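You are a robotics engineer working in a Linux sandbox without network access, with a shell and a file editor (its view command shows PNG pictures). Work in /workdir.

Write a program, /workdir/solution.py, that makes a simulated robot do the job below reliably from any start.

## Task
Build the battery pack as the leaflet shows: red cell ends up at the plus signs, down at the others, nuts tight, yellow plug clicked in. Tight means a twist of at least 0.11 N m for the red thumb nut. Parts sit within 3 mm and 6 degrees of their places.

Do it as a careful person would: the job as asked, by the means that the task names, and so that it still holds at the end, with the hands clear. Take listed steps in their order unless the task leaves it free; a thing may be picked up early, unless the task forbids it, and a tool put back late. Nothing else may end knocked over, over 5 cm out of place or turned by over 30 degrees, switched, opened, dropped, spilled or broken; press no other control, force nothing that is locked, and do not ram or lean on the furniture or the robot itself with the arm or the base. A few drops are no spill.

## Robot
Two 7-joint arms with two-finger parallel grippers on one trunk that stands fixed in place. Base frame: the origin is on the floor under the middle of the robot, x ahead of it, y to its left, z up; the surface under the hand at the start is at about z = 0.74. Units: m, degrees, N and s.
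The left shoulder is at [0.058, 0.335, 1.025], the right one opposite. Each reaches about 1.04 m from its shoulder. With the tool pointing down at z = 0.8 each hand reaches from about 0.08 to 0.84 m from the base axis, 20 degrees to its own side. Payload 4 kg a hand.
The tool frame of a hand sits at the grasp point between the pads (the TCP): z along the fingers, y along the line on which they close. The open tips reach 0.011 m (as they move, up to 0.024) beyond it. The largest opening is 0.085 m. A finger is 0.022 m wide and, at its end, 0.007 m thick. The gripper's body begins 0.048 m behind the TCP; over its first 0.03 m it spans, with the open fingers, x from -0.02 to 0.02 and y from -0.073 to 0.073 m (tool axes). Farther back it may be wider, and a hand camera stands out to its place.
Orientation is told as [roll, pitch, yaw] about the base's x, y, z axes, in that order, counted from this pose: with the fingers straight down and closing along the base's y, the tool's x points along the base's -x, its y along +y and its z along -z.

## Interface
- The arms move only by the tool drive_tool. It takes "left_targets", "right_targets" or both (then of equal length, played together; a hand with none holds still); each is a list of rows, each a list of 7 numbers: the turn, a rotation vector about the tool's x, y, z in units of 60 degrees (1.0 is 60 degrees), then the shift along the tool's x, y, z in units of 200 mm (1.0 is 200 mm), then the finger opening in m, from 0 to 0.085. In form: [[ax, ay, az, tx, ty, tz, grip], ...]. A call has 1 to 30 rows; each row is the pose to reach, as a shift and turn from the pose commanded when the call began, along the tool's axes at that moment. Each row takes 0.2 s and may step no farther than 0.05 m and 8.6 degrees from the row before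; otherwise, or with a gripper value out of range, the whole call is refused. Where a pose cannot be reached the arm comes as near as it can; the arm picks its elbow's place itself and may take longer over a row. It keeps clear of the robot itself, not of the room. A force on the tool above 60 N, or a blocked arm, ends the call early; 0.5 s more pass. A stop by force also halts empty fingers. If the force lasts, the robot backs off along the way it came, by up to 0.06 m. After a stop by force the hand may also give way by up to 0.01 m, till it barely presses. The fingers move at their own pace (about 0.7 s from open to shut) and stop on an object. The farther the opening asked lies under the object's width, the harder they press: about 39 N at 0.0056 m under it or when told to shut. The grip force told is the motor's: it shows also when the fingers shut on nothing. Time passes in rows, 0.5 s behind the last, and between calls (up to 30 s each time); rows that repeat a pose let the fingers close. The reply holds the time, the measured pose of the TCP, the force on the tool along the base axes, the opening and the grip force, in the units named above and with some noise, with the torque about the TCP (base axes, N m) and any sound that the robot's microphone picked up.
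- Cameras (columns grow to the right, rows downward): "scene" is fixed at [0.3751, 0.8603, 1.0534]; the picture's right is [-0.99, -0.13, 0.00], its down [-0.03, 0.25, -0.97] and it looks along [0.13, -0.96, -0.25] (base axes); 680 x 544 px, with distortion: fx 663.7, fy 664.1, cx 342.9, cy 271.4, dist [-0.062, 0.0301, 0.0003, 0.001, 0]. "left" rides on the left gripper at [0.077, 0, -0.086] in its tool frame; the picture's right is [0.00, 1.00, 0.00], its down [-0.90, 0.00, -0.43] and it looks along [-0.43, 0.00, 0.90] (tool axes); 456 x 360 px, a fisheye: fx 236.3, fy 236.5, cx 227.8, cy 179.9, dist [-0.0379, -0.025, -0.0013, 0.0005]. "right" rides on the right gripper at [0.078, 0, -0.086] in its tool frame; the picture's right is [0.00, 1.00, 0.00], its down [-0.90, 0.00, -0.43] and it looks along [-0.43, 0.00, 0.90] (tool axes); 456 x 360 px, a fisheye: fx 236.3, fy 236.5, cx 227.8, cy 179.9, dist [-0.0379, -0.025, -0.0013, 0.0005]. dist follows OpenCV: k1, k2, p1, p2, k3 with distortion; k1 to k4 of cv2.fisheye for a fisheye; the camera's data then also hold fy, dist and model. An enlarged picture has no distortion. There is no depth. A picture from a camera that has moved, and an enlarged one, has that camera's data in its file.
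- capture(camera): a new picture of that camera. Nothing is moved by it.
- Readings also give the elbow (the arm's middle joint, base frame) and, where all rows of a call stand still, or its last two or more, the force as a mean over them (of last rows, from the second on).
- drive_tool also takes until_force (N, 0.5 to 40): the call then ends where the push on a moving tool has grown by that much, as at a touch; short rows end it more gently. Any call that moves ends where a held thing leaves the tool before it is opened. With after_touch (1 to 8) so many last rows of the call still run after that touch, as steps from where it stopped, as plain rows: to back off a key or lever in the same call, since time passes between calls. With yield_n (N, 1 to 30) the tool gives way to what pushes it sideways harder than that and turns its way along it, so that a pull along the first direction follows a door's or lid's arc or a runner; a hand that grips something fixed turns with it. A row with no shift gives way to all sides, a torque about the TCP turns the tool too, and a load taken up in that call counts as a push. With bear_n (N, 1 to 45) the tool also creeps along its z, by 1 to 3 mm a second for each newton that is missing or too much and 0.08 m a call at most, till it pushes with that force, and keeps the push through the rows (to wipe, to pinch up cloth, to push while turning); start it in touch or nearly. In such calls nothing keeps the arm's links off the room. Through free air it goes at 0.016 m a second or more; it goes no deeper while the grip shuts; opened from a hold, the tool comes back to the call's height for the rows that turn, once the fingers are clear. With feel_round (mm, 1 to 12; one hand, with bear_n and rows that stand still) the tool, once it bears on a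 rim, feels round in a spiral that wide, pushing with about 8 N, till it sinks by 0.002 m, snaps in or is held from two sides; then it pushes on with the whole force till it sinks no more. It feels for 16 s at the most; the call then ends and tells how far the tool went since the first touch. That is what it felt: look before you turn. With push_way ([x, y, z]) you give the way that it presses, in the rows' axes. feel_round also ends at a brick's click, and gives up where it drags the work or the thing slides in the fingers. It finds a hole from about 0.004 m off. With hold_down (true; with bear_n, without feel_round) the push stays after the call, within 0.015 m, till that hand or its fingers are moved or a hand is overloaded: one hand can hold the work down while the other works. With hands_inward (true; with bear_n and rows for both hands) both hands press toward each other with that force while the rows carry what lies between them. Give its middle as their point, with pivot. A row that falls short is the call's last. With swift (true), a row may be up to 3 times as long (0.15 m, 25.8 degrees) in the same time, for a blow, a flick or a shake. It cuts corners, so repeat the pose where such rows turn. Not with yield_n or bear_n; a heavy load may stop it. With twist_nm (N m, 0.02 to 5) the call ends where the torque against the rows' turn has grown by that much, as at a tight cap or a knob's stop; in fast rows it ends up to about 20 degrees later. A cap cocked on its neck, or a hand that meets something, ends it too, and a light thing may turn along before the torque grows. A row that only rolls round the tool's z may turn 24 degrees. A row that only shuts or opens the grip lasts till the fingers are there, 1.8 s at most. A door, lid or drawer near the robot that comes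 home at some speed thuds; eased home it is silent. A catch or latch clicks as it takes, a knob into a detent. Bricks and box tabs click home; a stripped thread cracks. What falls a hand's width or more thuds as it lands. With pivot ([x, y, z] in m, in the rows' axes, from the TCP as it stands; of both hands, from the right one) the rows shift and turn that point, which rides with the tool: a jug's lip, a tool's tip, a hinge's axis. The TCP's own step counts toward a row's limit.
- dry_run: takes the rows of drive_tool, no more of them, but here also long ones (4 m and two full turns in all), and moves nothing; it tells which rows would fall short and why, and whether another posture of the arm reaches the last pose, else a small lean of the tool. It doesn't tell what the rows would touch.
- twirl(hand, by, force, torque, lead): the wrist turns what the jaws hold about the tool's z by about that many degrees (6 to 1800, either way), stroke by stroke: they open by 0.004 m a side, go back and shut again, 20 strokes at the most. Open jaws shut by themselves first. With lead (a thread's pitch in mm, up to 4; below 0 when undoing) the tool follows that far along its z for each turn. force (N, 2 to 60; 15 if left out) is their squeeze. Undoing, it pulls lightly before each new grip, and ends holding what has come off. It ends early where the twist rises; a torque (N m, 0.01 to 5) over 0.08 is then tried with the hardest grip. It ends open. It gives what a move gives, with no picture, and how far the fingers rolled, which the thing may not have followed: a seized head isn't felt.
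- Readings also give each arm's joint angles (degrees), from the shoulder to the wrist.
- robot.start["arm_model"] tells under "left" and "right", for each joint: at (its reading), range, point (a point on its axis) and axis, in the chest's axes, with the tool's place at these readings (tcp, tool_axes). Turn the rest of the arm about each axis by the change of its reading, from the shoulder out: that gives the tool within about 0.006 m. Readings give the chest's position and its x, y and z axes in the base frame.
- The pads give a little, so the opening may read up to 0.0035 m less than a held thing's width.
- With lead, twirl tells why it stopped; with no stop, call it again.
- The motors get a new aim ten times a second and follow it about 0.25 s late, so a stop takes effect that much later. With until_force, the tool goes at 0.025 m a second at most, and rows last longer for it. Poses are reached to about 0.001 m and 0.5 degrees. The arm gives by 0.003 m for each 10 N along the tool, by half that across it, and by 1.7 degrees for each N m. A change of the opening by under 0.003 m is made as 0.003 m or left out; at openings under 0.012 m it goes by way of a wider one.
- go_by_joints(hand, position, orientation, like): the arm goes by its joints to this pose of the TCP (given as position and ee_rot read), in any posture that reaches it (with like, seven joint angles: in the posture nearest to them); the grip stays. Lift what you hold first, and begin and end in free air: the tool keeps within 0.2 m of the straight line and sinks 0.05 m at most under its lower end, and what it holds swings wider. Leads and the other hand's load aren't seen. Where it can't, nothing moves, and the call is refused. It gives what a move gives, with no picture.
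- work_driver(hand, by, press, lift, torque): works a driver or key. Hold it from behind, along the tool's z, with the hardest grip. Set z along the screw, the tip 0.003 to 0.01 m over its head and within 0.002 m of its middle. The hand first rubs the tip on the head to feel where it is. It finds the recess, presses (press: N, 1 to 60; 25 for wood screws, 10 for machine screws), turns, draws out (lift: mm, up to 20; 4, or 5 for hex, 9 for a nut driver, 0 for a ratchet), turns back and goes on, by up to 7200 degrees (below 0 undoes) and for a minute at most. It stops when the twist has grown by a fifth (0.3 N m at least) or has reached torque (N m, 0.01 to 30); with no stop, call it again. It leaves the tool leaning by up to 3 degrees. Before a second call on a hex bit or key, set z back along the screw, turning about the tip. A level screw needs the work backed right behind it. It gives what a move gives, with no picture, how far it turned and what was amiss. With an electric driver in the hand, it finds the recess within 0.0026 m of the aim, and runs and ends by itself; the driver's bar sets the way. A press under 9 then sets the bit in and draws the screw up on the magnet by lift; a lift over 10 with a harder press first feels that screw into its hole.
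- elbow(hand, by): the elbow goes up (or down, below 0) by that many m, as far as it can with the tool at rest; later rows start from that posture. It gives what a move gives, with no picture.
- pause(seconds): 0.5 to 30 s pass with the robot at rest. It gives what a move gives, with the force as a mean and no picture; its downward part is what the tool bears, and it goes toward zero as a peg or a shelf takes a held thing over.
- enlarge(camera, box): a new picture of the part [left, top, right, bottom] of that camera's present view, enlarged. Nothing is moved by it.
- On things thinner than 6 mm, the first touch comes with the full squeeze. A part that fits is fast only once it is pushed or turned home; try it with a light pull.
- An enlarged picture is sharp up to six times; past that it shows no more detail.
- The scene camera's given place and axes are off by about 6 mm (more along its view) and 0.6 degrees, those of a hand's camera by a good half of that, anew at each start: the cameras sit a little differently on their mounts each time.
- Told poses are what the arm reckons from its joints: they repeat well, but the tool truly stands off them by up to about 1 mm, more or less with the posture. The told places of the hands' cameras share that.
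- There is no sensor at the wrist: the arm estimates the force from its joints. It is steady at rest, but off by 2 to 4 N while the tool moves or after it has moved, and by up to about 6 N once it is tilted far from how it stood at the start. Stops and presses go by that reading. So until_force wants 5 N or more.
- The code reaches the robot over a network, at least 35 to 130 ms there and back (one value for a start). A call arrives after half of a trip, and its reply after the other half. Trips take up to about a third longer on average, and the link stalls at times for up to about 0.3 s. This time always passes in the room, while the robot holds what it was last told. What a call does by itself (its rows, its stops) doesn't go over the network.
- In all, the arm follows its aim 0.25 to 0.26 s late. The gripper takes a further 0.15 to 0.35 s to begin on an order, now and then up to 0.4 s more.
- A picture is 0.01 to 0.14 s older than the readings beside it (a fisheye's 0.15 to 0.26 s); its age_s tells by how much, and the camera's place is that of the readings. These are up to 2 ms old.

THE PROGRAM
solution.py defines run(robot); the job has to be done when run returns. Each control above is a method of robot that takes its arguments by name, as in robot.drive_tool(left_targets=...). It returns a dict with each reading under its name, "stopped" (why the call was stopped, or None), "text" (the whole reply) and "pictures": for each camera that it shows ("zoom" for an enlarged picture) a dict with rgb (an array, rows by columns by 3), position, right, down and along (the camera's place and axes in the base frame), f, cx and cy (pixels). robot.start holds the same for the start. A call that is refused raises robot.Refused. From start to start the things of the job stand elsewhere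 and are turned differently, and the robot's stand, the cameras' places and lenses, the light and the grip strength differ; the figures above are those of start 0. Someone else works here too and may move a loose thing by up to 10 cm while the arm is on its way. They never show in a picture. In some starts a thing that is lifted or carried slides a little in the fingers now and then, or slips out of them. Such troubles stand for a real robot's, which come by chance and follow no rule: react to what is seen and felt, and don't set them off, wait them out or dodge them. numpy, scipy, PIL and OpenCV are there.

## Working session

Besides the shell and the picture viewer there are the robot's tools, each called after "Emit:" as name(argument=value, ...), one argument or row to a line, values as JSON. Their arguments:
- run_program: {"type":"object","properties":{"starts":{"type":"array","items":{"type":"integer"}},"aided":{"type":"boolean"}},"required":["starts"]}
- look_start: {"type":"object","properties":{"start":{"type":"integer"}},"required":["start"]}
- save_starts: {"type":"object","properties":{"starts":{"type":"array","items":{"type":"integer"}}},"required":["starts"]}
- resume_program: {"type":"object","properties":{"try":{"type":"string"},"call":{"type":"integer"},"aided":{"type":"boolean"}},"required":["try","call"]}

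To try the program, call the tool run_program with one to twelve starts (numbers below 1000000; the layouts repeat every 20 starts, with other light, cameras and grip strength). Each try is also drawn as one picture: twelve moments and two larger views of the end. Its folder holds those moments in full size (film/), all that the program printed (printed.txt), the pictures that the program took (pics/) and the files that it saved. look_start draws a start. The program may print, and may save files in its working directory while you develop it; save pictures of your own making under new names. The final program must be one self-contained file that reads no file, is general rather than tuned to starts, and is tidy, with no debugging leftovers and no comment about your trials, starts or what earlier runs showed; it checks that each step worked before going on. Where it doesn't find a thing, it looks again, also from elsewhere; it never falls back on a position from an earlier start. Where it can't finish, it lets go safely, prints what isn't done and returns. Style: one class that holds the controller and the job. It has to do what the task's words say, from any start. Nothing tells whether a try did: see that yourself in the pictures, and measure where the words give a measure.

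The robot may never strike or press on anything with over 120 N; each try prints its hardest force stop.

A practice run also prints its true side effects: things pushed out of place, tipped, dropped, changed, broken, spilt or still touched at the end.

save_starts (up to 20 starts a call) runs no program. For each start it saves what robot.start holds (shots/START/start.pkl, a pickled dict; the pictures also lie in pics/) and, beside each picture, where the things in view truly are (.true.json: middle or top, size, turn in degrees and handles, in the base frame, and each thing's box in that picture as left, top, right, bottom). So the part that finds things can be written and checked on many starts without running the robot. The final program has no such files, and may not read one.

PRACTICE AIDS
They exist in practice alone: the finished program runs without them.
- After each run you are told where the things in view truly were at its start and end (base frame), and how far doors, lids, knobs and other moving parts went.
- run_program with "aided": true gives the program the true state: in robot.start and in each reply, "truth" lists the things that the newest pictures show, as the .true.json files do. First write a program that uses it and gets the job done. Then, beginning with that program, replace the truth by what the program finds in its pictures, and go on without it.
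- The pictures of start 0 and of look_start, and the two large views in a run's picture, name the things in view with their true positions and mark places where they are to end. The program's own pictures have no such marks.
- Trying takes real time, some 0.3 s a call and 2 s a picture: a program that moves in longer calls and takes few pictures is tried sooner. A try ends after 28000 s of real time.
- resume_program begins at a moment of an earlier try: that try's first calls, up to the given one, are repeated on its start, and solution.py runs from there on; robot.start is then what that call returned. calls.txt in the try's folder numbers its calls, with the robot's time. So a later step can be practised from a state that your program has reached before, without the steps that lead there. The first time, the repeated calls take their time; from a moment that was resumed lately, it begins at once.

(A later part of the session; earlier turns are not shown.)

```bash
cd /workdir && cat dev/p1_geo.py
```

```text
"""Builds the six-cell battery pack that the leaflet shows.

Both hand cameras are calibrated on the holder's contacts. Parts are found by colour in a plan
view of the bench, measured by fitting their outlines to enlarged pictures, and measured again in
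the hand just before they are set. Cells and plug lie flat: the left hand picks them up and passes
them to the right hand, which takes them by the end that is to be on top.

Poses are 4 x 4 matrices in metres. Shapes are given in millimetres. A part's x runs along it, its
y is the way it is gripped and its z points up while it lies on the bench. The holder's x runs
towards the socket and its y towards the leaflet, with the origin on the bench under the middle of
the row of pockets.
"""
from contextlib import suppress
from functools import lru_cache
from itertools import chain, product
from types import SimpleNamespace

import cv2
import numpy as np
from scipy.optimize import least_squares, minimize
from scipy.spatial.transform import Rotation

MM = 0.001
X, Y, Z = np.eye(3)


def turn(degrees):
    return Rotation.from_rotvec(np.array(degrees, float), degrees=True).as_matrix()


def rotation_of(axes):
    return Rotation.from_matrix(axes).as_rotvec(degrees=True)


def pose(position=(0, 0, 0), axes=None):
    result = np.eye(4)
    result[:3, 3] = position
    if axes is not None:
        result[:3, :3] = axes
    return result


def placed(x=0, y=0, z=0, yaw=0):
    return pose(MM * np.array([x, y, z]), turn(yaw * Z))


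def raised(frame, millimetres):
    return placed(z=millimetres) @ frame


def inverse(frame):
    return pose(-frame[:3, :3].T @ frame[:3, 3], frame[:3, :3].T)


def apply(frame, points):
    return np.asarray(points, float) @ frame[:3, :3].T + frame[:3, 3]


def heading(frame):
    return np.degrees(np.arctan2(frame[1, 0], frame[0, 0]))


def gap(first, second):
    """Distance in millimetres and angle in degrees between two poses."""
    change = inverse(first) @ second
    return np.linalg.norm(change[:3, 3]) / MM, np.linalg.norm(rotation_of(change[:3, :3]))


def between(first, second, share):
    change = inverse(first) @ second
    return first @ pose(share * change[:3, 3], turn(share * rotation_of(change[:3, :3])))


def ring(x, z, radius, count=72):
    angle = np.linspace(0, 2 * np.pi, count, endpoint=False)
    return MM * np.c_[x + radius * np.cos(angle), radius * np.sin(angle), np.full(count, z)]


def hoops(*sections):
    """Circles round the x axis, each given as (x, radius)."""
    return np.vstack([ring(0, x, radius)[:, ::-1] for x, radius in sections])


def slab(start, end, half_width, heights, corner):
    """Rectangles with rounded corners, one at each height."""
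    centres = product((start + corner, end - corner), (corner - half_width, half_width - corner), heights)
    return np.vstack([ring(x, z, corner, 24) + y * MM * Y for x, y, z in centres])


def rounded(points, radius):
    """Small balls round the points."""
    directions = np.array([way for way in product((-2, -1, 0, 1, 2), repeat=3) if 2 in np.abs(way)])
    return (points[:, None] + radius * MM * directions / np.linalg.norm(directions, axis=1)[:, None]).reshape(-1, 3)


def block(xs, ys, zs, spacing=1000):
    """A grid of points that fills a box."""
    ticks = [np.linspace(a, b, 1 + int(np.ceil(abs(b - a) / spacing))) for a, b in (xs, ys, zs)]
    return MM * np.array(list(product(*ticks)))


# The robot.
SIDES = {"left": 1, "right": -1}
OTHER = {"left": "right", "right": "left"}
DOWN = np.diag([-1.0, 1.0, -1.0])
SHOULDER = np.array([0.058, 0.335, 1.025])
UPPER_ARM, FOREARM, WRIST = 0.421, 0.314, 0.309
EASY_REACH, FULL_REACH, LEAST_REACH = 0.705, 0.73, 0.27
WIDEST, PLAY = 85, 10
PARKING, PARKED_TWIST, PARKED_JOINTS = np.array([0.38, 0.43, 1.0]), 120, [-35, 12, -25, 108, 5, 66, 68]
# Millimetres by which the arm gives for each newton that it pushes down.
GIVE = 0.5
FINGER_ROW, IMAGE_RADIUS = 222, 212

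# The holder and the leaflet.
BENCH_HEIGHT = 0.74
POCKETS = 26 * (np.arange(6) - 2.5)
CONTACT_HEIGHT, CONTACT_RADIUS, RIM_HEIGHT = 10, 5.1, 22
STUDS, STUD_TOP, THREAD_PITCH = (-92, 92), 82.5, 0.8
FRAME_SEAT, LINK_SEAT, COVER_SEAT, THREAD_START, NUT_SEAT = 44, 53, 58, 76.8, 72
SOCKET, SOCKET_TOP = 116, 22
# Parts are carried along a lane in front of the holder, at the lowest of these levels that is free.
LANE, LEVELS = -80, (38, 65, 95, 128)
LOOSE_THINGS = block((-360, 360), (-160, -30), (28, 28), 10)
HOLDER_SCORE = 1.0
HOLDER_POINTS = np.vstack([block((-146, 162), (-38, 38), (6, 6), 5), block((-104, 128), (-21, 21), (12, 12), 5),
                           block((-80, 123), (-16, 16), (RIM_HEIGHT, RIM_HEIGHT), 5)]
                          + [block((x - 2.5, x + 2.5), (-2.5, 2.5), (20, STUD_TOP), 6) for x in STUDS])
# The leaflet's usual distance from the holder, the middles of its drawings, and the space to keep out of.
LEAFLET_DISTANCE = 135
LEAFLET_DRAWINGS = np.array([(-104, 31, 61), (95, 22, 44)])
LEAFLET_POINTS = np.vstack([block((-222, 222), (-12, -12), (0, 275), 12)]
                           + [block((x, x), (0, 240), (0, 275), 14) for x in (-222, 222)])
LEAFLET_POINTS[:, 1] += 0.505 * LEAFLET_POINTS[:, 2]
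# A part that leans less than this many degrees counts as the right way up.
SLIGHT_TILT = 22
TIGHTENING_TORQUE = 0.18
# One number for each attempt at a part: how far to one side the cameras look for it from.
VARIATIONS = (0, 1, -1, 2, -2, 0.5, -0.5, 1.5, -1.5, 0)
# The places round a seat's middle at which a part is tried.
DIPS = [0.35 * np.sqrt(number) * np.array([np.cos(2.4 * number), np.sin(2.4 * number)]) for number in range(12)]

# Hue and its tolerance in degrees, and the least saturation.
HUES = {"red": (2, 11, 0.18), "orange": (20, 7, 0.18), "copper": (24, 14, 0.18), "wood": (31, 5, 0.18),
        "yellow": (43, 7, 0.18), "green": (125, 45, 0.15), "blue": (222, 30, 0.18)}
BENCH_BRIGHTNESS = 110
# The shares of an outline that make a fit fair, good and beyond doubt.
FAIR_FIT, GOOD_FIT, SURE_FIT = 0.5, 0.68, 0.8
# The slack of a fit that keeps a part's height and lean.
LEVEL_SLACK = (6, 6, 0.001, 0.001, 0.001, 6)
# How far a camera stands to one side of its aim, for each unit of its height.
STEEP, ASLANT = 0.15, 0.48
# Shifts and turns from a guess at which a fit is begun.
NUDGES = ((0, 0, 0), (0, 0, 4), (0, 0, -4), (0, 4, 0), (0, -4, 0), (5, 0, 0), (-5, 0, 0))

# A shape is a list of convex pieces: (points, what its edge looks like, the way it faces if it is flat).
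STUD_SHAPE = [(np.vstack([ring(x, 70.5, 2.5), ring(x, 81, 2.5), ring(x, STUD_TOP, 1.4)]), "bright", None)
              for x in STUDS]
SOCKET_SHAPE = [(slab(SOCKET - 6.85, SOCKET + 6.85, 10.85, (10, SOCKET_TOP), 0.1), "yellow", None)]


def part_kind(**facts):
    """What is known of a kind of part.

    side is the hand that looks for it first. colour, area (square mm), seen_at (height) and middle
    (along x) tell how it shows in a plan view, and doubts which turns that leaves open. lies_at is
    the height of its origin, give or take rise. It counts as seen where the share least_fit of its
    outline fits. lane is where it is carried.

    stroke is how far it is lowered after it comes level with the pack, dip what is left of that when
    it is past the rim of its seat, and lag how far friction may hold it back there. pushes are the
    forces tried where it sticks, and thread is how far it is then screwed down. shows is what can
    still be seen of its shape once it is in its seat.

    rolls are the turns about x that leave it the same, and stances the other ways in which it can
    come to rest. face is a patch that looks plain only while it is the right way up. pinches give
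    the middle, closing line and width of the places by which it can be taken however it lies.
    """
    usual = {"middle": 0, "doubts": (0,), "lies_at": 0, "rise": 1, "least_fit": FAIR_FIT, "long": False, "lane": LANE,
             "lag": 1.4, "pushes": (15, 22), "thread": 0, "shows": facts["shape"], "rolls": (0,), "face": None}
    return SimpleNamespace(**{**usual, **facts}, centre=MM * np.mean(facts["extent"], axis=1))


CELL_ENDS = [(hoops((21.7, 4.95)), "bare", X), (hoops((-21.1, 9.45)), "bare", -X)]
LINK_TOP = [(slab(-23.55, 23.55, 10.55, (6, 7), 10.5), "copper", None),
            (slab(-14, 14, 5.7, (7, 14.9), 0.8), "copper", None)]
PLUG_TOP = [(rounded(block((1.6, 18.4), (-8.4, 8.4), (-4.4, 4.4)), 1.6), "yellow", None),
            (rounded(ring(20.65, 0, 4.85, 24), 1.55), "red", None)]
NUT_HOLE = (ring(0, 13, 2.7), "dark", Z)
STUD_HOLES = [(ring(x, 14, 2.9), "any", Z) for x in STUDS]
BAR = {"side": "right", "seen_at": 12, "lane": -105, "long": True, "extent": ((-101, 101), (-18, 18), (0, 14)),
       "pinches": [((x, 0, 9), Y, 36) for x in (0, -30, 30, -60, 60)]}
PARTS = {
    "cell": part_kind(
        side="left", colour="green", area=(330, 1400), seen_at=19, middle=-5, doubts=(0, 180), lies_at=17, rise=4,
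        least_fit=0.4, stroke=12, dip=8, extent=((-22, 22), (-11.5, 11.5), (-11.5, 11.5)), shows=CELL_ENDS,
        shape=[(hoops((-21, 10.55), (-20.35, 11.2), (11, 11.2)), "green", None),
               (hoops((11, 11.2), (20.35, 11.2), (21, 10.55)), "red", None)] + CELL_ENDS,
        rolls=range(0, 360, 15), stances=(90 * Y, -90 * Y, 40 * Y, -40 * Y),
        pinches=[((0, 0, 0), turn(roll * X) @ Y, 22.8) for roll in range(0, 180, 30)] + [((0, 0, 0), X, 43)]),
    "frame": part_kind(
        **BAR, least_fit=0.64, stroke=STUD_TOP - FRAME_SEAT, dip=22.4, stances=(30 * X,),
        shape=STUD_HOLES + [(ring(x, 14, 12), "any", Z) for x in POCKETS] + [(slab(-101, 101, 18, [14], 4), "any", Z)]),
    "link": part_kind(
        side="right", colour="orange", area=(400, 1600), seen_at=8, stroke=6, dip=1.2,
        extent=((-23.5, 23.5), (-10.5, 10.5), (0, 15)), shows=LINK_TOP,
        shape=LINK_TOP + [(np.vstack([ring(x, 0, 8.5), ring(x, 1.7, 10.5), ring(x, 7, 10.5)]), "copper", None)
                          for x in (-13, 13)],
        stances=(118 * X, 90 * X), face=block((-12, 12), (-3.5, 3.5), (15, 15), 0.7),
        pinches=[((0, 0, 5), X, 47), ((0, 0, 5), Y, 21)]),
    "cover": part_kind(
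        **BAR, colour="blue", area=(3500, 13000), stroke=STUD_TOP - COVER_SEAT, dip=8.4, stances=(30 * X, 180 * X),
        shape=[(slab(-101, 101, 18, (11, 14), 4), "blue", None), (slab(-55, 55, 10, [14], 0.1), "bare", Z)]
        + STUD_HOLES),
    "nut": part_kind(
        side="left", colour="red", area=(100, 520), seen_at=8, stroke=STUD_TOP - THREAD_START, dip=1, pushes=(10, 12),
        thread=THREAD_START - NUT_SEAT, extent=((-8, 8), (-8, 8), (0, 13)),
        shows=[NUT_HOLE, (ring(0, 13, 8.06), "any", Z)],
        shape=[(np.vstack([ring(0, 3, 8), ring(0, 13, 8)]), "red", None), NUT_HOLE,
               (np.vstack([ring(0, 0, 5.2), ring(0, 3, 5.2)]), "red", None)],
        stances=(90 * X,), face=np.vstack([ring(0, 13, radius) for radius in (3.8, 4.4, 5, 5.6, 6.2)]),
        pinches=[((0, 0, 8), turn(yaw * Z) @ Y, 16) for yaw in range(0, 180, 30)] + [((0, 0, 6.5), Z, 13)]),
    "plug": part_kind(
        side="left", colour="yellow", area=(280, 1200), seen_at=6, middle=5, doubts=range(0, 360, 45), lies_at=6,
        rise=2, stroke=12, dip=6.8, lag=2.5, pushes=(25, 35, 45, 45), extent=((-12, 27), (-10, 10), (-6, 6)),
        shape=PLUG_TOP + [(np.vstack([block((-11.2, 0), (-8, 8), (-4, 4)),
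                                      block((-12, -12), (-7.2, 7.2), (-3.2, 3.2))]), "yellow", None)],
        shows=PLUG_TOP, rolls=(0, 180), stances=(90 * X, -90 * Y),
        pinches=[((10, 0, 0), Y, 20), ((10, 0, 0), Z, 12), ((7.5, 0, 0), X, 39)]),
}
CLUTTER_HEIGHTS = {"green": 24, "red": 13, "orange": 14, "blue": 14, "yellow": 12, "wood": 10}


def grip_from_above(width, height, floor, slides=(0,), yaws=(0, 180), leans=(0, 8, 16, 24, 32)):
    """The part's width, the heights of the pads' middle and of the lowest fingertip, and the choice
    of places along the part, of turns about the upright and of leans about the closing line."""
    return SimpleNamespace(width=width, height=height, floor=floor, slides=slides, yaws=yaws,
                           leans=sorted({side * lean for lean in leans for side in (-1, 1)}))


# The first grip of each part serves for assembly, the others only for moving it to a better spot.
BAR_GRIPS = [grip_from_above(36, 9, 4, (0, -25, 25)), grip_from_above(36, 11, 7, (0, -25, 25, -50, 50, -75, 75))]
GRIPS = {
    "cell": [grip_from_above(22.8, 0, -5.5, (-14.5,), (0,), (0, 8, 16))],
    "frame": BAR_GRIPS,
    "link": [grip_from_above(11.5, 11, 7.5, (0, -5, 5)), grip_from_above(28, 11, 7.5, yaws=(90, 270))],
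    "cover": BAR_GRIPS,
    "nut": [grip_from_above(16, 8, 3.5, yaws=range(0, 360, 30), leans=(0,)),
            grip_from_above(16, 8, 2, yaws=range(0, 360, 30), leans=(8, 16, 24)),
            grip_from_above(16, 10, 7, yaws=range(0, 360, 30), leans=(0,))],
    "plug": [grip_from_above(16, 0, -4, (-13,), (0,), (0, 8, 16)), grip_from_above(20, 0, -4, (10,)),
             grip_from_above(20, 3, 0.5, (10, 16, 22), leans=(0,)), grip_from_above(20, 3, 0, (10,), leans=(8, 16))],
}
# How the right hand takes the parts that the left hand passes to it, as if they stood upright.
UPRIGHT = pose(axes=turn(-90 * Y))
TAKING_GRIPS = {"cell": grip_from_above(22.8, 12, 3.5, yaws=(0,), leans=(0, 5, 10, 15, 20, 25)),
                "plug": grip_from_above(20, 13, 5, (0, -2), (0,), (0, 5, 10, 15))}
REVERSED = placed(yaw=180)
# The leans at which a fallen part is taken, and whether by the very ends of the pads.
PINCH_LEANS = ((0, False), (25, False), (-25, False), (40, False), (40, True), (55, False), (55, True))

# Where each hand looks for loose parts, in the holder's frame.
SURVEY_SPOTS = {"left": ((-290, -30), (-60, -10), (-450, 40)), "right": ((270, 20), (40, -10), (430, 60))}
# Where a part may be put down: in front of the holder and beside it.
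FREE_SPOTS = [(x, y) for x, y in product(range(-330, 331, 30), range(25, -136, -20)) if y < -60 or abs(x) > 200]
# Twist, place along and across the holder, camera height and lean of the views that calibrate a camera.
CALIBRATION_VIEWS = ((90, 0, 0, 300, 0), (90, -45, 0, 195, 0), (90, 45, 0, 195, 0), (90, 0, 0, 205, 20),
                     (180, 40, 0, 205, 0), (180, -40, 0, 205, 0), (180, 0, 0, 205, 20),
                     (270, 0, -35, 205, 0), (270, 0, 35, 205, 0))

# The plan view of the bench: its millimetres per pixel and its points in the holder's frame.
PLAN_STEP = 1.5
PLAN = MM * np.stack(np.meshgrid(np.arange(-620, 620, PLAN_STEP), np.arange(-300, 360, PLAN_STEP), 0), -1)[:, :, 0]


def fingertip(opening):
    """How many millimetres the fingertips reach beyond the TCP."""
    return 24 - 13 * (max(opening - 15, 0) / 70) ** 2.1


def hand_boxes(opening):
    """Boxes in the tool's frame that hold the fingers from tip to knuckle, the gripper, the wrist and the camera."""
    half, tip = opening / 2, fingertip(opening)
    sided = [(11, half, half + 8, tip - 13, tip), (12, half, half + 16, tip - 40, tip - 13),
             (20, 5, half + 33, -78, tip - 40), (12, 40, 63 + half / 4, -78, -45)]
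< truncated lines 286-371 >
...min(height - 1.5, depth) for depth in (9, 6, 3.5)} if abs(across[2]) < 0.35 else ()
        for depth, (lean, by_ends) in product(depths, PINCH_LEANS):
            axes, cos, sin = tool_axes(twist, lean), np.cos(np.radians(lean)), abs(np.sin(np.radians(lean)))
            from_end = 1.5 if by_ends else depth / (sin + cos)
            from_side = min((depth - from_end * cos) / sin, 11) if lean else 11
            pad = MM * np.array([np.sign(lean) * (from_side - 11), 0, fingertip(width) - from_end])
            cost = 0.4 * abs(lean) + 4 * (10 - depth) + 2 * by_ends
            yield inverse(part) @ pose(centre - axes @ pad, axes), width, cost


def righted(kind, grasp, width):
    """The cost and the pose over the bench of a part that is put down as upright as a grasp allows.

    The closing line runs along y. A part that can't come upright yet is laid on its side.
    """
    options = []
    for lean in range(-32, 57, 4):
        part = pose(axes=tool_axes(0, lean) @ grasp[:3, :3].T)
        part = raised(part, -lowest(kind, part) / MM)
        fall = max(-apply(part @ grasp, hand_corners(width))[:, 2].min() / MM, 0)
        angle = tilt(kind, part)
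        rests_at = 90 * round(angle / 90)
        options.append((rests_at + 2 * abs(angle - rests_at) + 3 * fall, raised(part, fall)))
    return min(options, key=lambda option: option[0])


def twist_and_swing(tool, near):
    """A tool's turn about the upright, wound to within half a turn of near, and its level turn after that."""
    across = np.cross(-Z, tool[:3, 2])
    size = np.linalg.norm(across) + 1e-12
    swing = across / size * np.degrees(np.arctan2(size, -tool[2, 2]))
    twist = heading(turn(-swing) @ tool[:3, :3] @ DOWN)
    return near + (twist - near + 180) % 360 - 180, swing


def line(start, end, step, winding=0, turn_step=8):
    """Tool poses from start to end, a row apart. The twist changes by as near to winding as it can."""
    twist, swing = twist_and_swing(start, 0)
    end_twist, end_swing = twist_and_swing(end, twist + winding)
    angle = abs(end_twist - twist) + np.linalg.norm(end_swing - swing)
    shares = np.linspace(0, 1, 1 + int(np.ceil(max(gap(start, end)[0] / step, angle / turn_step, 0.1))))[1:]
    return [pose(start[:3, 3] + share * (end - start)[:3, 3],
                 turn(swing + share * (end_swing - swing)) @ tool_axes(twist + share * (end_twist - twist)))
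            for share in shares]


def turned_about(frame, point, degrees):
    axes = turn(degrees)
    return pose(point - axes @ point, axes) @ frame


def arm_vector(hand, tool):
    """From the shoulder to the wrist."""
    return tool[:3, 3] - WRIST * tool[:3, 2] - SHOULDER * [1, SIDES[hand], 1]


def stretch(hand, tool):
    return np.linalg.norm(arm_vector(hand, tool))


def wrist_bend(hand, tool):
    """The least angle between forearm and tool that any place of the elbow allows."""
    arm, reach = arm_vector(hand, tool), stretch(hand, tool)
    elbow = np.clip((FOREARM ** 2 + reach ** 2 - UPPER_ARM ** 2) / (2 * FOREARM * reach), -1, 1)
    return np.degrees(np.arccos(arm @ tool[:3, 2] / reach) - np.arccos(elbow))


def middle_twist(hand, tool):
    """The twist at which the last joint is in the middle of its range."""
    arm = arm_vector(hand, tool)
    return np.degrees(np.arctan2(arm[1], arm[0])) + 165 * SIDES[hand]


def within_reach(hand, tool, reach=EASY_REACH, about=None):
    """The tool pose, leaned outwards about a point as far as the arm needs to reach it."""
    about = tool[:3, 3] if about is None else about
    axis = np.cross(arm_vector(hand, tool), Z)
    for lean in np.arange(0, 50, 0.5):
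        leaned = turned_about(tool, about, lean * axis / np.linalg.norm(axis))
        if stretch(hand, leaned) <= reach:
            break
    return leaned


def told_pose(picture):
    return pose(picture["position"], np.array([picture[axis] for axis in ("right", "down", "along")]).T)


def project(view, points):
    local = apply(inverse(view["pose"]), points)
    radius = np.hypot(local[..., 0], local[..., 1]) + 1e-12
    if view.get("model") == "fisheye":
        angle = np.minimum(np.arctan2(radius, local[..., 2]), 1.4)
        scale = angle * np.polyval([*view["dist"][::-1], 1], angle ** 2) / radius
    else:
        scale = 1 / np.maximum(local[..., 2], 1e-3)
    return local[..., :2] * scale[..., None] * [view["f"], view.get("fy", view["f"])] + [view["cx"], view["cy"]]


def sample(image, pixels):
    pixels = pixels.astype(np.float32)
    return cv2.remap(image, pixels[..., 0], pixels[..., 1], cv2.INTER_LINEAR, borderMode=cv2.BORDER_REPLICATE)


def likeness(rgb, colour):
    """How much each pixel has the colour, from 0 to 1."""
    hsv = cv2.cvtColor(rgb.astype(np.float32), cv2.COLOR_RGB2HSV)
    hue, tolerance, least = HUES[colour]
    off = np.abs((hsv[..., 0] - hue + 180) % 360 - 180)
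    saturation = hsv[..., 1] * hsv[..., 2] / (hsv[..., 2] + 10)
    return np.clip(2.5 - 2 * off / tolerance, 0, 1) * np.clip((saturation - least) / 0.17, 0, 1)


def finger_mask(view, hands):
    """Where a picture shows fingers or the shade right beside them. hands lists tool poses and openings."""
    mask = np.zeros(view["rgb"].shape[:2], np.uint8)
    for tool, opening in hands:
        for box in hand_boxes(opening - 1)[:4]:
            corners = apply(tool, block(*box))
            if apply(inverse(view["pose"]), corners)[:, 2].min() > 30 * MM:
                cv2.fillConvexPoly(mask, cv2.convexHull(np.round(project(view, corners)).astype(np.int32)), 255)
    return mask


def outline(view, shape, frame):
    """Points on the visible edges of a shape, with their outward directions in the picture, piece by piece."""
    eye = apply(inverse(frame), view["pose"][:3, 3])
    pieces = []
    for cloud, look, facing in shape:
        sight = eye - cloud.mean(0)
        if facing is None or facing @ sight > 0.4 * np.linalg.norm(sight):
            pixels = project(view, apply(frame, cloud)).astype(np.float32)
            order = cv2.convexHull(pixels, returnPoints=False)[:, 0]
            pieces.append(SimpleNamespace(corners=cloud[order], hull=pixels[order], look=look,
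                                          solid=facing is None, distance=np.linalg.norm(sight),
                                          extent=np.c_[cloud.min(0), cloud.max(0)] / MM))
    for piece in pieces:
        steps = np.roll(piece.hull, -1, 0) - piece.hull
        lengths = np.linalg.norm(steps, axis=1) + 1e-9
        ends = np.cumsum(lengths)
        along = np.linspace(0, ends[-1], int(np.clip(ends[-1] / 4, 24, 300)), endpoint=False)
        side = np.searchsorted(ends, along, side="right")
        share = (1 - (ends[side] - along) / lengths[side])[:, None]
        points = piece.corners[side] + share * (np.roll(piece.corners, -1, 0) - piece.corners)[side]
        spots = project(view, apply(frame, points))
        keep = np.all((spots > 4) & (spots < np.array(view["rgb"].shape[1::-1]) - 5), axis=1)
        keep &= sample(view["fingers"], spots[None])[0] == 0
        for other in pieces:
            if other is not piece and piece.solid and other.solid:
                keep &= distances(points, np.eye(4), other.extent) > -0.3
                if other.look == piece.look or other.distance < piece.distance:
                    keep &= [cv2.pointPolygonTest(other.hull, tuple(spot), True) < 1 for spot in spots.tolist()]
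        if keep.any():
            yield points[keep], (steps[side, ::-1] * [1, -1] / lengths[side, None])[keep], piece.look


def find_edges(view, pixels, normals, look, reach):
    """The edge of the given look within reach of each pixel along its normal, and whether there is one."""
    offsets = np.arange(-reach - 4, reach + 5)
    lines = pixels[:, None] + offsets[None, :, None] * normals[:, None]
    sideways = normals[:, None, ::-1] * [1, -1]
    profile = np.mean([sample(view["smooth"], lines + k * sideways) for k in (-1.5, 0, 1.5)], axis=0)
    if look == "bright":
        profile = np.minimum(profile, BENCH_BRIGHTNESS)
    slope = np.linalg.norm(np.gradient(profile, axis=1), axis=2)
    score = slope[:, 4:-4]
    score = np.sqrt(score) * (score >= slope[:, 3:-5]) * (score >= slope[:, 5:-3]) * (score > 1.2)
    if look in ("dark", "bright"):
        light = profile.sum(2)
        score *= (light[:, 2:-6] > light[:, 6:-2]) == (look == "bright")
    elif look != "any":
        if look == "bare":
            inside = 1 - sum(likeness(profile, colour) for colour in ("red", "green", "blue"))
        else:
            inside = likeness(profile, look)
        score *= np.clip(inside[:, 1:-7] - inside[:, 7:-1] - 0.3, 0, None)
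    score *= np.exp(-0.5 * (offsets[4:-4] / reach) ** 2)
    rows, best = np.arange(len(pixels)), score.argmax(1) + 4
    before, peak, after = slope[rows, best - 1], slope[rows, best], slope[rows, best + 1]
    fraction = np.clip(0.5 * (before - after) / np.minimum(before - 2 * peak + after, -1e-6), -0.5, 0.5)
    return pixels + (offsets[best] + fraction)[:, None] * normals, score.max(1) > 0


def fit(views, shape, start, slack, axes=np.eye(3), reaches=(24, 16, 8, 4, 3)):
    """The pose near start at which a shape fits the pictures, and the share of its outline that fits.

    slack gives the likely shifts (mm) and turns (degrees) from start, along and about the axes.
    """
    def moved(change):
        return pose(start[:3, 3] + axes @ change[:3] * MM, turn(axes @ change[3:]) @ start[:3, :3])

    def errors(change):
        frame = moved(change)
        return np.concatenate([np.zeros(0)] + [((project(view, apply(frame, points)) - edges) * normals).sum(1)
                                               for view, points, normals, edges in matches])

    change, stiffness = np.zeros(6), 1 / np.array(slack, float) ** 2
    for reach in reaches:
        matches, total, frame = [], 0, moved(change)
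        for view in views:
            for points, normals, look in outline(view, shape, frame):
                edges, found = find_edges(view, project(view, apply(frame, points)), normals, look, reach)
                matches.append((view, points[found], normals[found], edges[found]))
                total += len(points)
        error = errors(change)
        if len(error) < 10:
            return start, 0.0
        slopes = np.array([errors(change + 0.01 * unit) - error for unit in np.eye(6)]).T / 0.01
        for _ in range(4):
            weights = 300 / max(len(error), 40) / (1 + (error / max(0.7, reach / 4)) ** 2)
            change = change - np.linalg.solve(slopes.T * weights @ slopes + np.diag(stiffness),
                                              slopes.T * weights @ error + stiffness * change)
            error = errors(change)
    return moved(change), np.sum(np.abs(error) < 1.3) / total


def best_fit(views, shape, starts, slack, axes=np.eye(3), reaches=(24, 16, 8, 4, 3)):
    """The best of the fits from several starts. The search ends at one that leaves no doubt."""
    best = None, -1
    for start in starts:
        best = max(best, fit(views, shape, start, slack, axes, reaches), key=lambda result: result[1])
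        if best[1] > SURE_FIT:
            break
    return best


def shows_face(views, kind, part):
    """Whether a part that seems upright by its outline has the plain top that it should have."""
    face = PARTS[kind].face
    if face is None:
        return True
    reds = [sample(view["smooth"], project(view, apply(part, face))[None])[0, :, 0] for view in views]
    return np.mean([np.percentile(red, 4) / np.median(red) for red in reds]) > 0.84


def blobs(mask):
    """The patches of a plan-view mask, each as its points in millimetres and its own mask."""
    count, labels, stats, _ = cv2.connectedComponentsWithStats(mask.astype(np.uint8))
    for label in range(1, count):
        if stats[label, cv2.CC_STAT_AREA] * PLAN_STEP ** 2 > 60:
            own = labels == label
            yield PLAN[own][:, :2] / MM, own


def grown(mask, millimetres):
    size = 2 * round(millimetres / PLAN_STEP) + 1
    return cv2.dilate(mask.astype(np.uint8), cv2.getStructuringElement(cv2.MORPH_ELLIPSE, (size, size))) > 0


def long_way(points):
    """The direction in degrees in which points spread most."""
    direction = np.linalg.eigh(np.cov(points.T))[1][:, 1]
    return np.degrees(np.arctan2(direction[1], direction[0]))


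def best_match(layers, yaws, score):
    """Slides and turns a pattern over plan-view layers; gives its best place in the plan and its score.

    score(mean) rates the pattern, where mean(layer, points) is a layer's mean at the pattern's points.
    """
    def mean(name, points):
        kernel = np.zeros((101, 101), np.float32)
        cells = np.round(apply(placed(yaw=yaw), points)[:, :2] / (2 * PLAN_STEP * MM)).astype(int) + 50
        np.add.at(kernel, (cells[:, 1], cells[:, 0]), 1 / len(cells))
        return cv2.filter2D(small[name], -1, kernel)

    small = {name: cv2.GaussianBlur(layer.astype(np.float32), (0, 0), 0.8)[::2, ::2] for name, layer in layers.items()}
    best = (None, -np.inf)
    for yaw in yaws:
        scores = score(mean)
        row, column = np.unravel_index(scores.argmax(), scores.shape)
        if scores[row, column] > best[1]:
            best = pose(PLAN[2 * row, 2 * column], turn(yaw * Z)), scores[row, column]
    return best


def match_holder(rgb, seen):
    """The holder in a plan view: a dark bar on a bright plate, with the yellow socket at its end."""
    def score(mean):
        contrast = mean("light", plate) - mean("light", bar)
        return (contrast + 2 * mean("yellow", socket) - 4 * mean("blue", bar)) * (mean("seen", bar) > 0.95)

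    bar, socket = block((-100, 100), (-12, 12), (0, 0), 3), block((110, 126), (-10, 10), (0, 0), 3)
    plate = np.vstack([block((-135, 135), (25 * side, 31 * side), (0, 0), 3) for side in (-1, 1)]
                      + [block((-135, -113), (-22, 22), (0, 0), 3)])
    layers = {"light": np.log(rgb.mean(2) + 8), "seen": seen, "yellow": likeness(rgb, "yellow"),
              "blue": likeness(rgb, "blue")}
    return best_match(layers, range(-20, 21, 2), score)


def match_frame(rgb, seen):
    """The frame in a plan view: a colourless bar that is darker than the bench on all four sides."""
    def score(mean):
        sides = [mean("light", block((-95, 95), (y, 1.2 * y), (0, 0), 3)) for y in (-27, 27)]
        ends = [mean("light", block((x, 1.06 * x), (-15, 15), (0, 0), 3)) for x in (-109, 109)]
        around = (np.minimum(*sides) + np.minimum(*ends)) / 2
        return np.minimum(around, np.minimum(*sides)) - mean("light", bar) - mean("coloured", bar)

    bar = block((-99, 99), (-16, 16), (0, 0), 3)
    coloured = np.max([likeness(rgb, colour) for colour in HUES], axis=0)
    light = np.log(np.clip(np.where(seen & (coloured < 0.5), rgb.mean(2), BENCH_BRIGHTNESS), 45, BENCH_BRIGHTNESS))
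    return best_match({"light": light, "coloured": coloured}, range(0, 180, 4), score)
```

```bash
cd /workdir && sed -n 284,375p dev/p1_geo.py
```

```text
    sided = [(11, half, half + 8, tip - 13, tip), (12, half, half + 16, tip - 40, tip - 13),
             (20, 5, half + 33, -78, tip - 40), (12, 40, 63 + half / 4, -78, -45)]
    boxes = [((-x, x), span, (top, bottom)) for x, a, b, top, bottom in sided for span in ((-b, -a), (a, b))]
    return boxes + [((-20, 20), (-45, 45), (-78, -48)), ((-44, 44), (-44, 44), (-310, -78)),
                    ((55, 100), (-20, 20), (-110, -66))]


@lru_cache
def hand_corners(opening):
    return np.vstack([block(*box) for box in hand_boxes(opening)])


def distances(points, frame, extent):
    """Distances in millimetres from points to a box; negative inside it."""
    low, high = np.array(extent).T
    local = apply(inverse(frame), points) / MM
    beyond = np.maximum(low - local, local - high)
    return np.linalg.norm(np.maximum(beyond, 0), axis=1) + np.minimum(beyond.max(1), 0)


def clearance(points, tool, opening):
    """Millimetres between the hand and the nearest of the points, as far as they are close."""
    near = points[distances(points, tool, ((-44, 100), (-90, 90), (-310, 24))) < 10]
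    return min(distances(near, tool, box).min(initial=10) for box in hand_boxes(opening))


def beside(points, kind, part):
    """Level distances in millimetres from points to the ground that a part covers."""
    level = pose(part[:3, 3], turn(heading(part) * Z))
    corners = apply(inverse(level) @ part, block(*PARTS[kind].extent)) / MM
    return distances(points, level, np.c_[corners.min(0) - 999 * Z, corners.max(0) + 999 * Z])


def lowest(kind, part):
    spec = PARTS[kind]
    solid = block(*spec.extent) if spec.long else np.vstack([piece[0] for piece in spec.shape])
    return apply(part, solid)[:, 2].min()


def tilt(kind, part):
    """By how many degrees a part is off the right way up."""
    rolls = np.radians(PARTS[kind].rolls)
    return np.degrees(np.arccos(np.clip(np.max(part[2, 2] * np.cos(rolls) - part[2, 1] * np.sin(rolls)), -1, 1)))


def levelled(kind, part):
    """A part's pose with its best side up, and without the slight tilts that fingers straighten out."""
    if tilt(kind, part) > SLIGHT_TILT:
        return max((part @ pose(axes=turn(roll * X)) for roll in PARTS[kind].rolls), key=lambda part: part[2, 2])
    pitch = np.degrees(np.arcsin(-part[2, 0]))
    return pose(part[:3, 3], turn(heading(part) * Z) @ turn(pitch * (abs(pitch) > 7) * Y))


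def at_rest(kind, part, floor):
    """The pose into which a part would settle from a pose, on a level floor at a height."""
    def leaned(lean):
        return turned_about(part, apply(part, PARTS[kind].centre), np.r_[lean, 0])

    lean = minimize(lambda lean: -lowest(kind, leaned(lean)) / MM, (0, 0), method="Nelder-Mead",
                    options={"initial_simplex": [(0, 0), (3, 0), (0, 3)], "xatol": 0.1, "fatol": 0.01}).x
    return raised(leaned(lean), (floor - lowest(kind, leaned(lean))) / MM)


def tool_axes(twist, lean=0):
    """Tool axes from a lean about the closing line, which lifts the camera, and then a turn about the upright."""
    return turn(twist * Z) @ turn(lean * Y) @ DOWN


def grasps(grips, stance=np.eye(4)):
    """Tool poses in a part's frame, with widths and costs, for grips that are meant for it in a stance."""
    for grip in grips:
        for slide, yaw, lean in product(grip.slides, grip.yaws, grip.leans):
            axes, cos, sin = tool_axes(yaw, lean), np.cos(np.radians(lean)), abs(np.sin(np.radians(lean)))
            back = fingertip(grip.width) + (grip.floor - grip.height + 11 * sin) / cos
            grasp = pose(MM * (slide * X + grip.height * Z - back * axes[:, 2]), axes)
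            yield stance @ grasp, grip.width, 0.6 * abs(lean) + 0.1 * abs(slide)


def pinches(kind, part):
    """Like grasps, for a part however it lies.

    A leaning hand takes it with the corners of the pads, or with their very ends, which leaves more
    room under the fingers once they lean the other way.
    """
    for (middle, way, width), side in product(PARTS[kind].pinches, (1, -1)):
        centre, across = apply(part, MM * np.array(middle)), side * part[:3, :3] @ way
        height, twist = (centre[2] - lowest(kind, part)) / MM, np.degrees(np.arctan2(-across[0], across[1]))
        depths = {min(height - 1.5, depth) for depth in (9, 6, 3.5)} if abs(across[2]) < 0.35 else ()
        for depth, (lean, by_ends) in product(depths, PINCH_LEANS):
            axes, cos, sin = tool_axes(twist, lean), np.cos(np.radians(lean)), abs(np.sin(np.radians(lean)))
            from_end = 1.5 if by_ends else depth / (sin + cos)
            from_side = min((depth - from_end * cos) / sin, 11) if lean else 11
```

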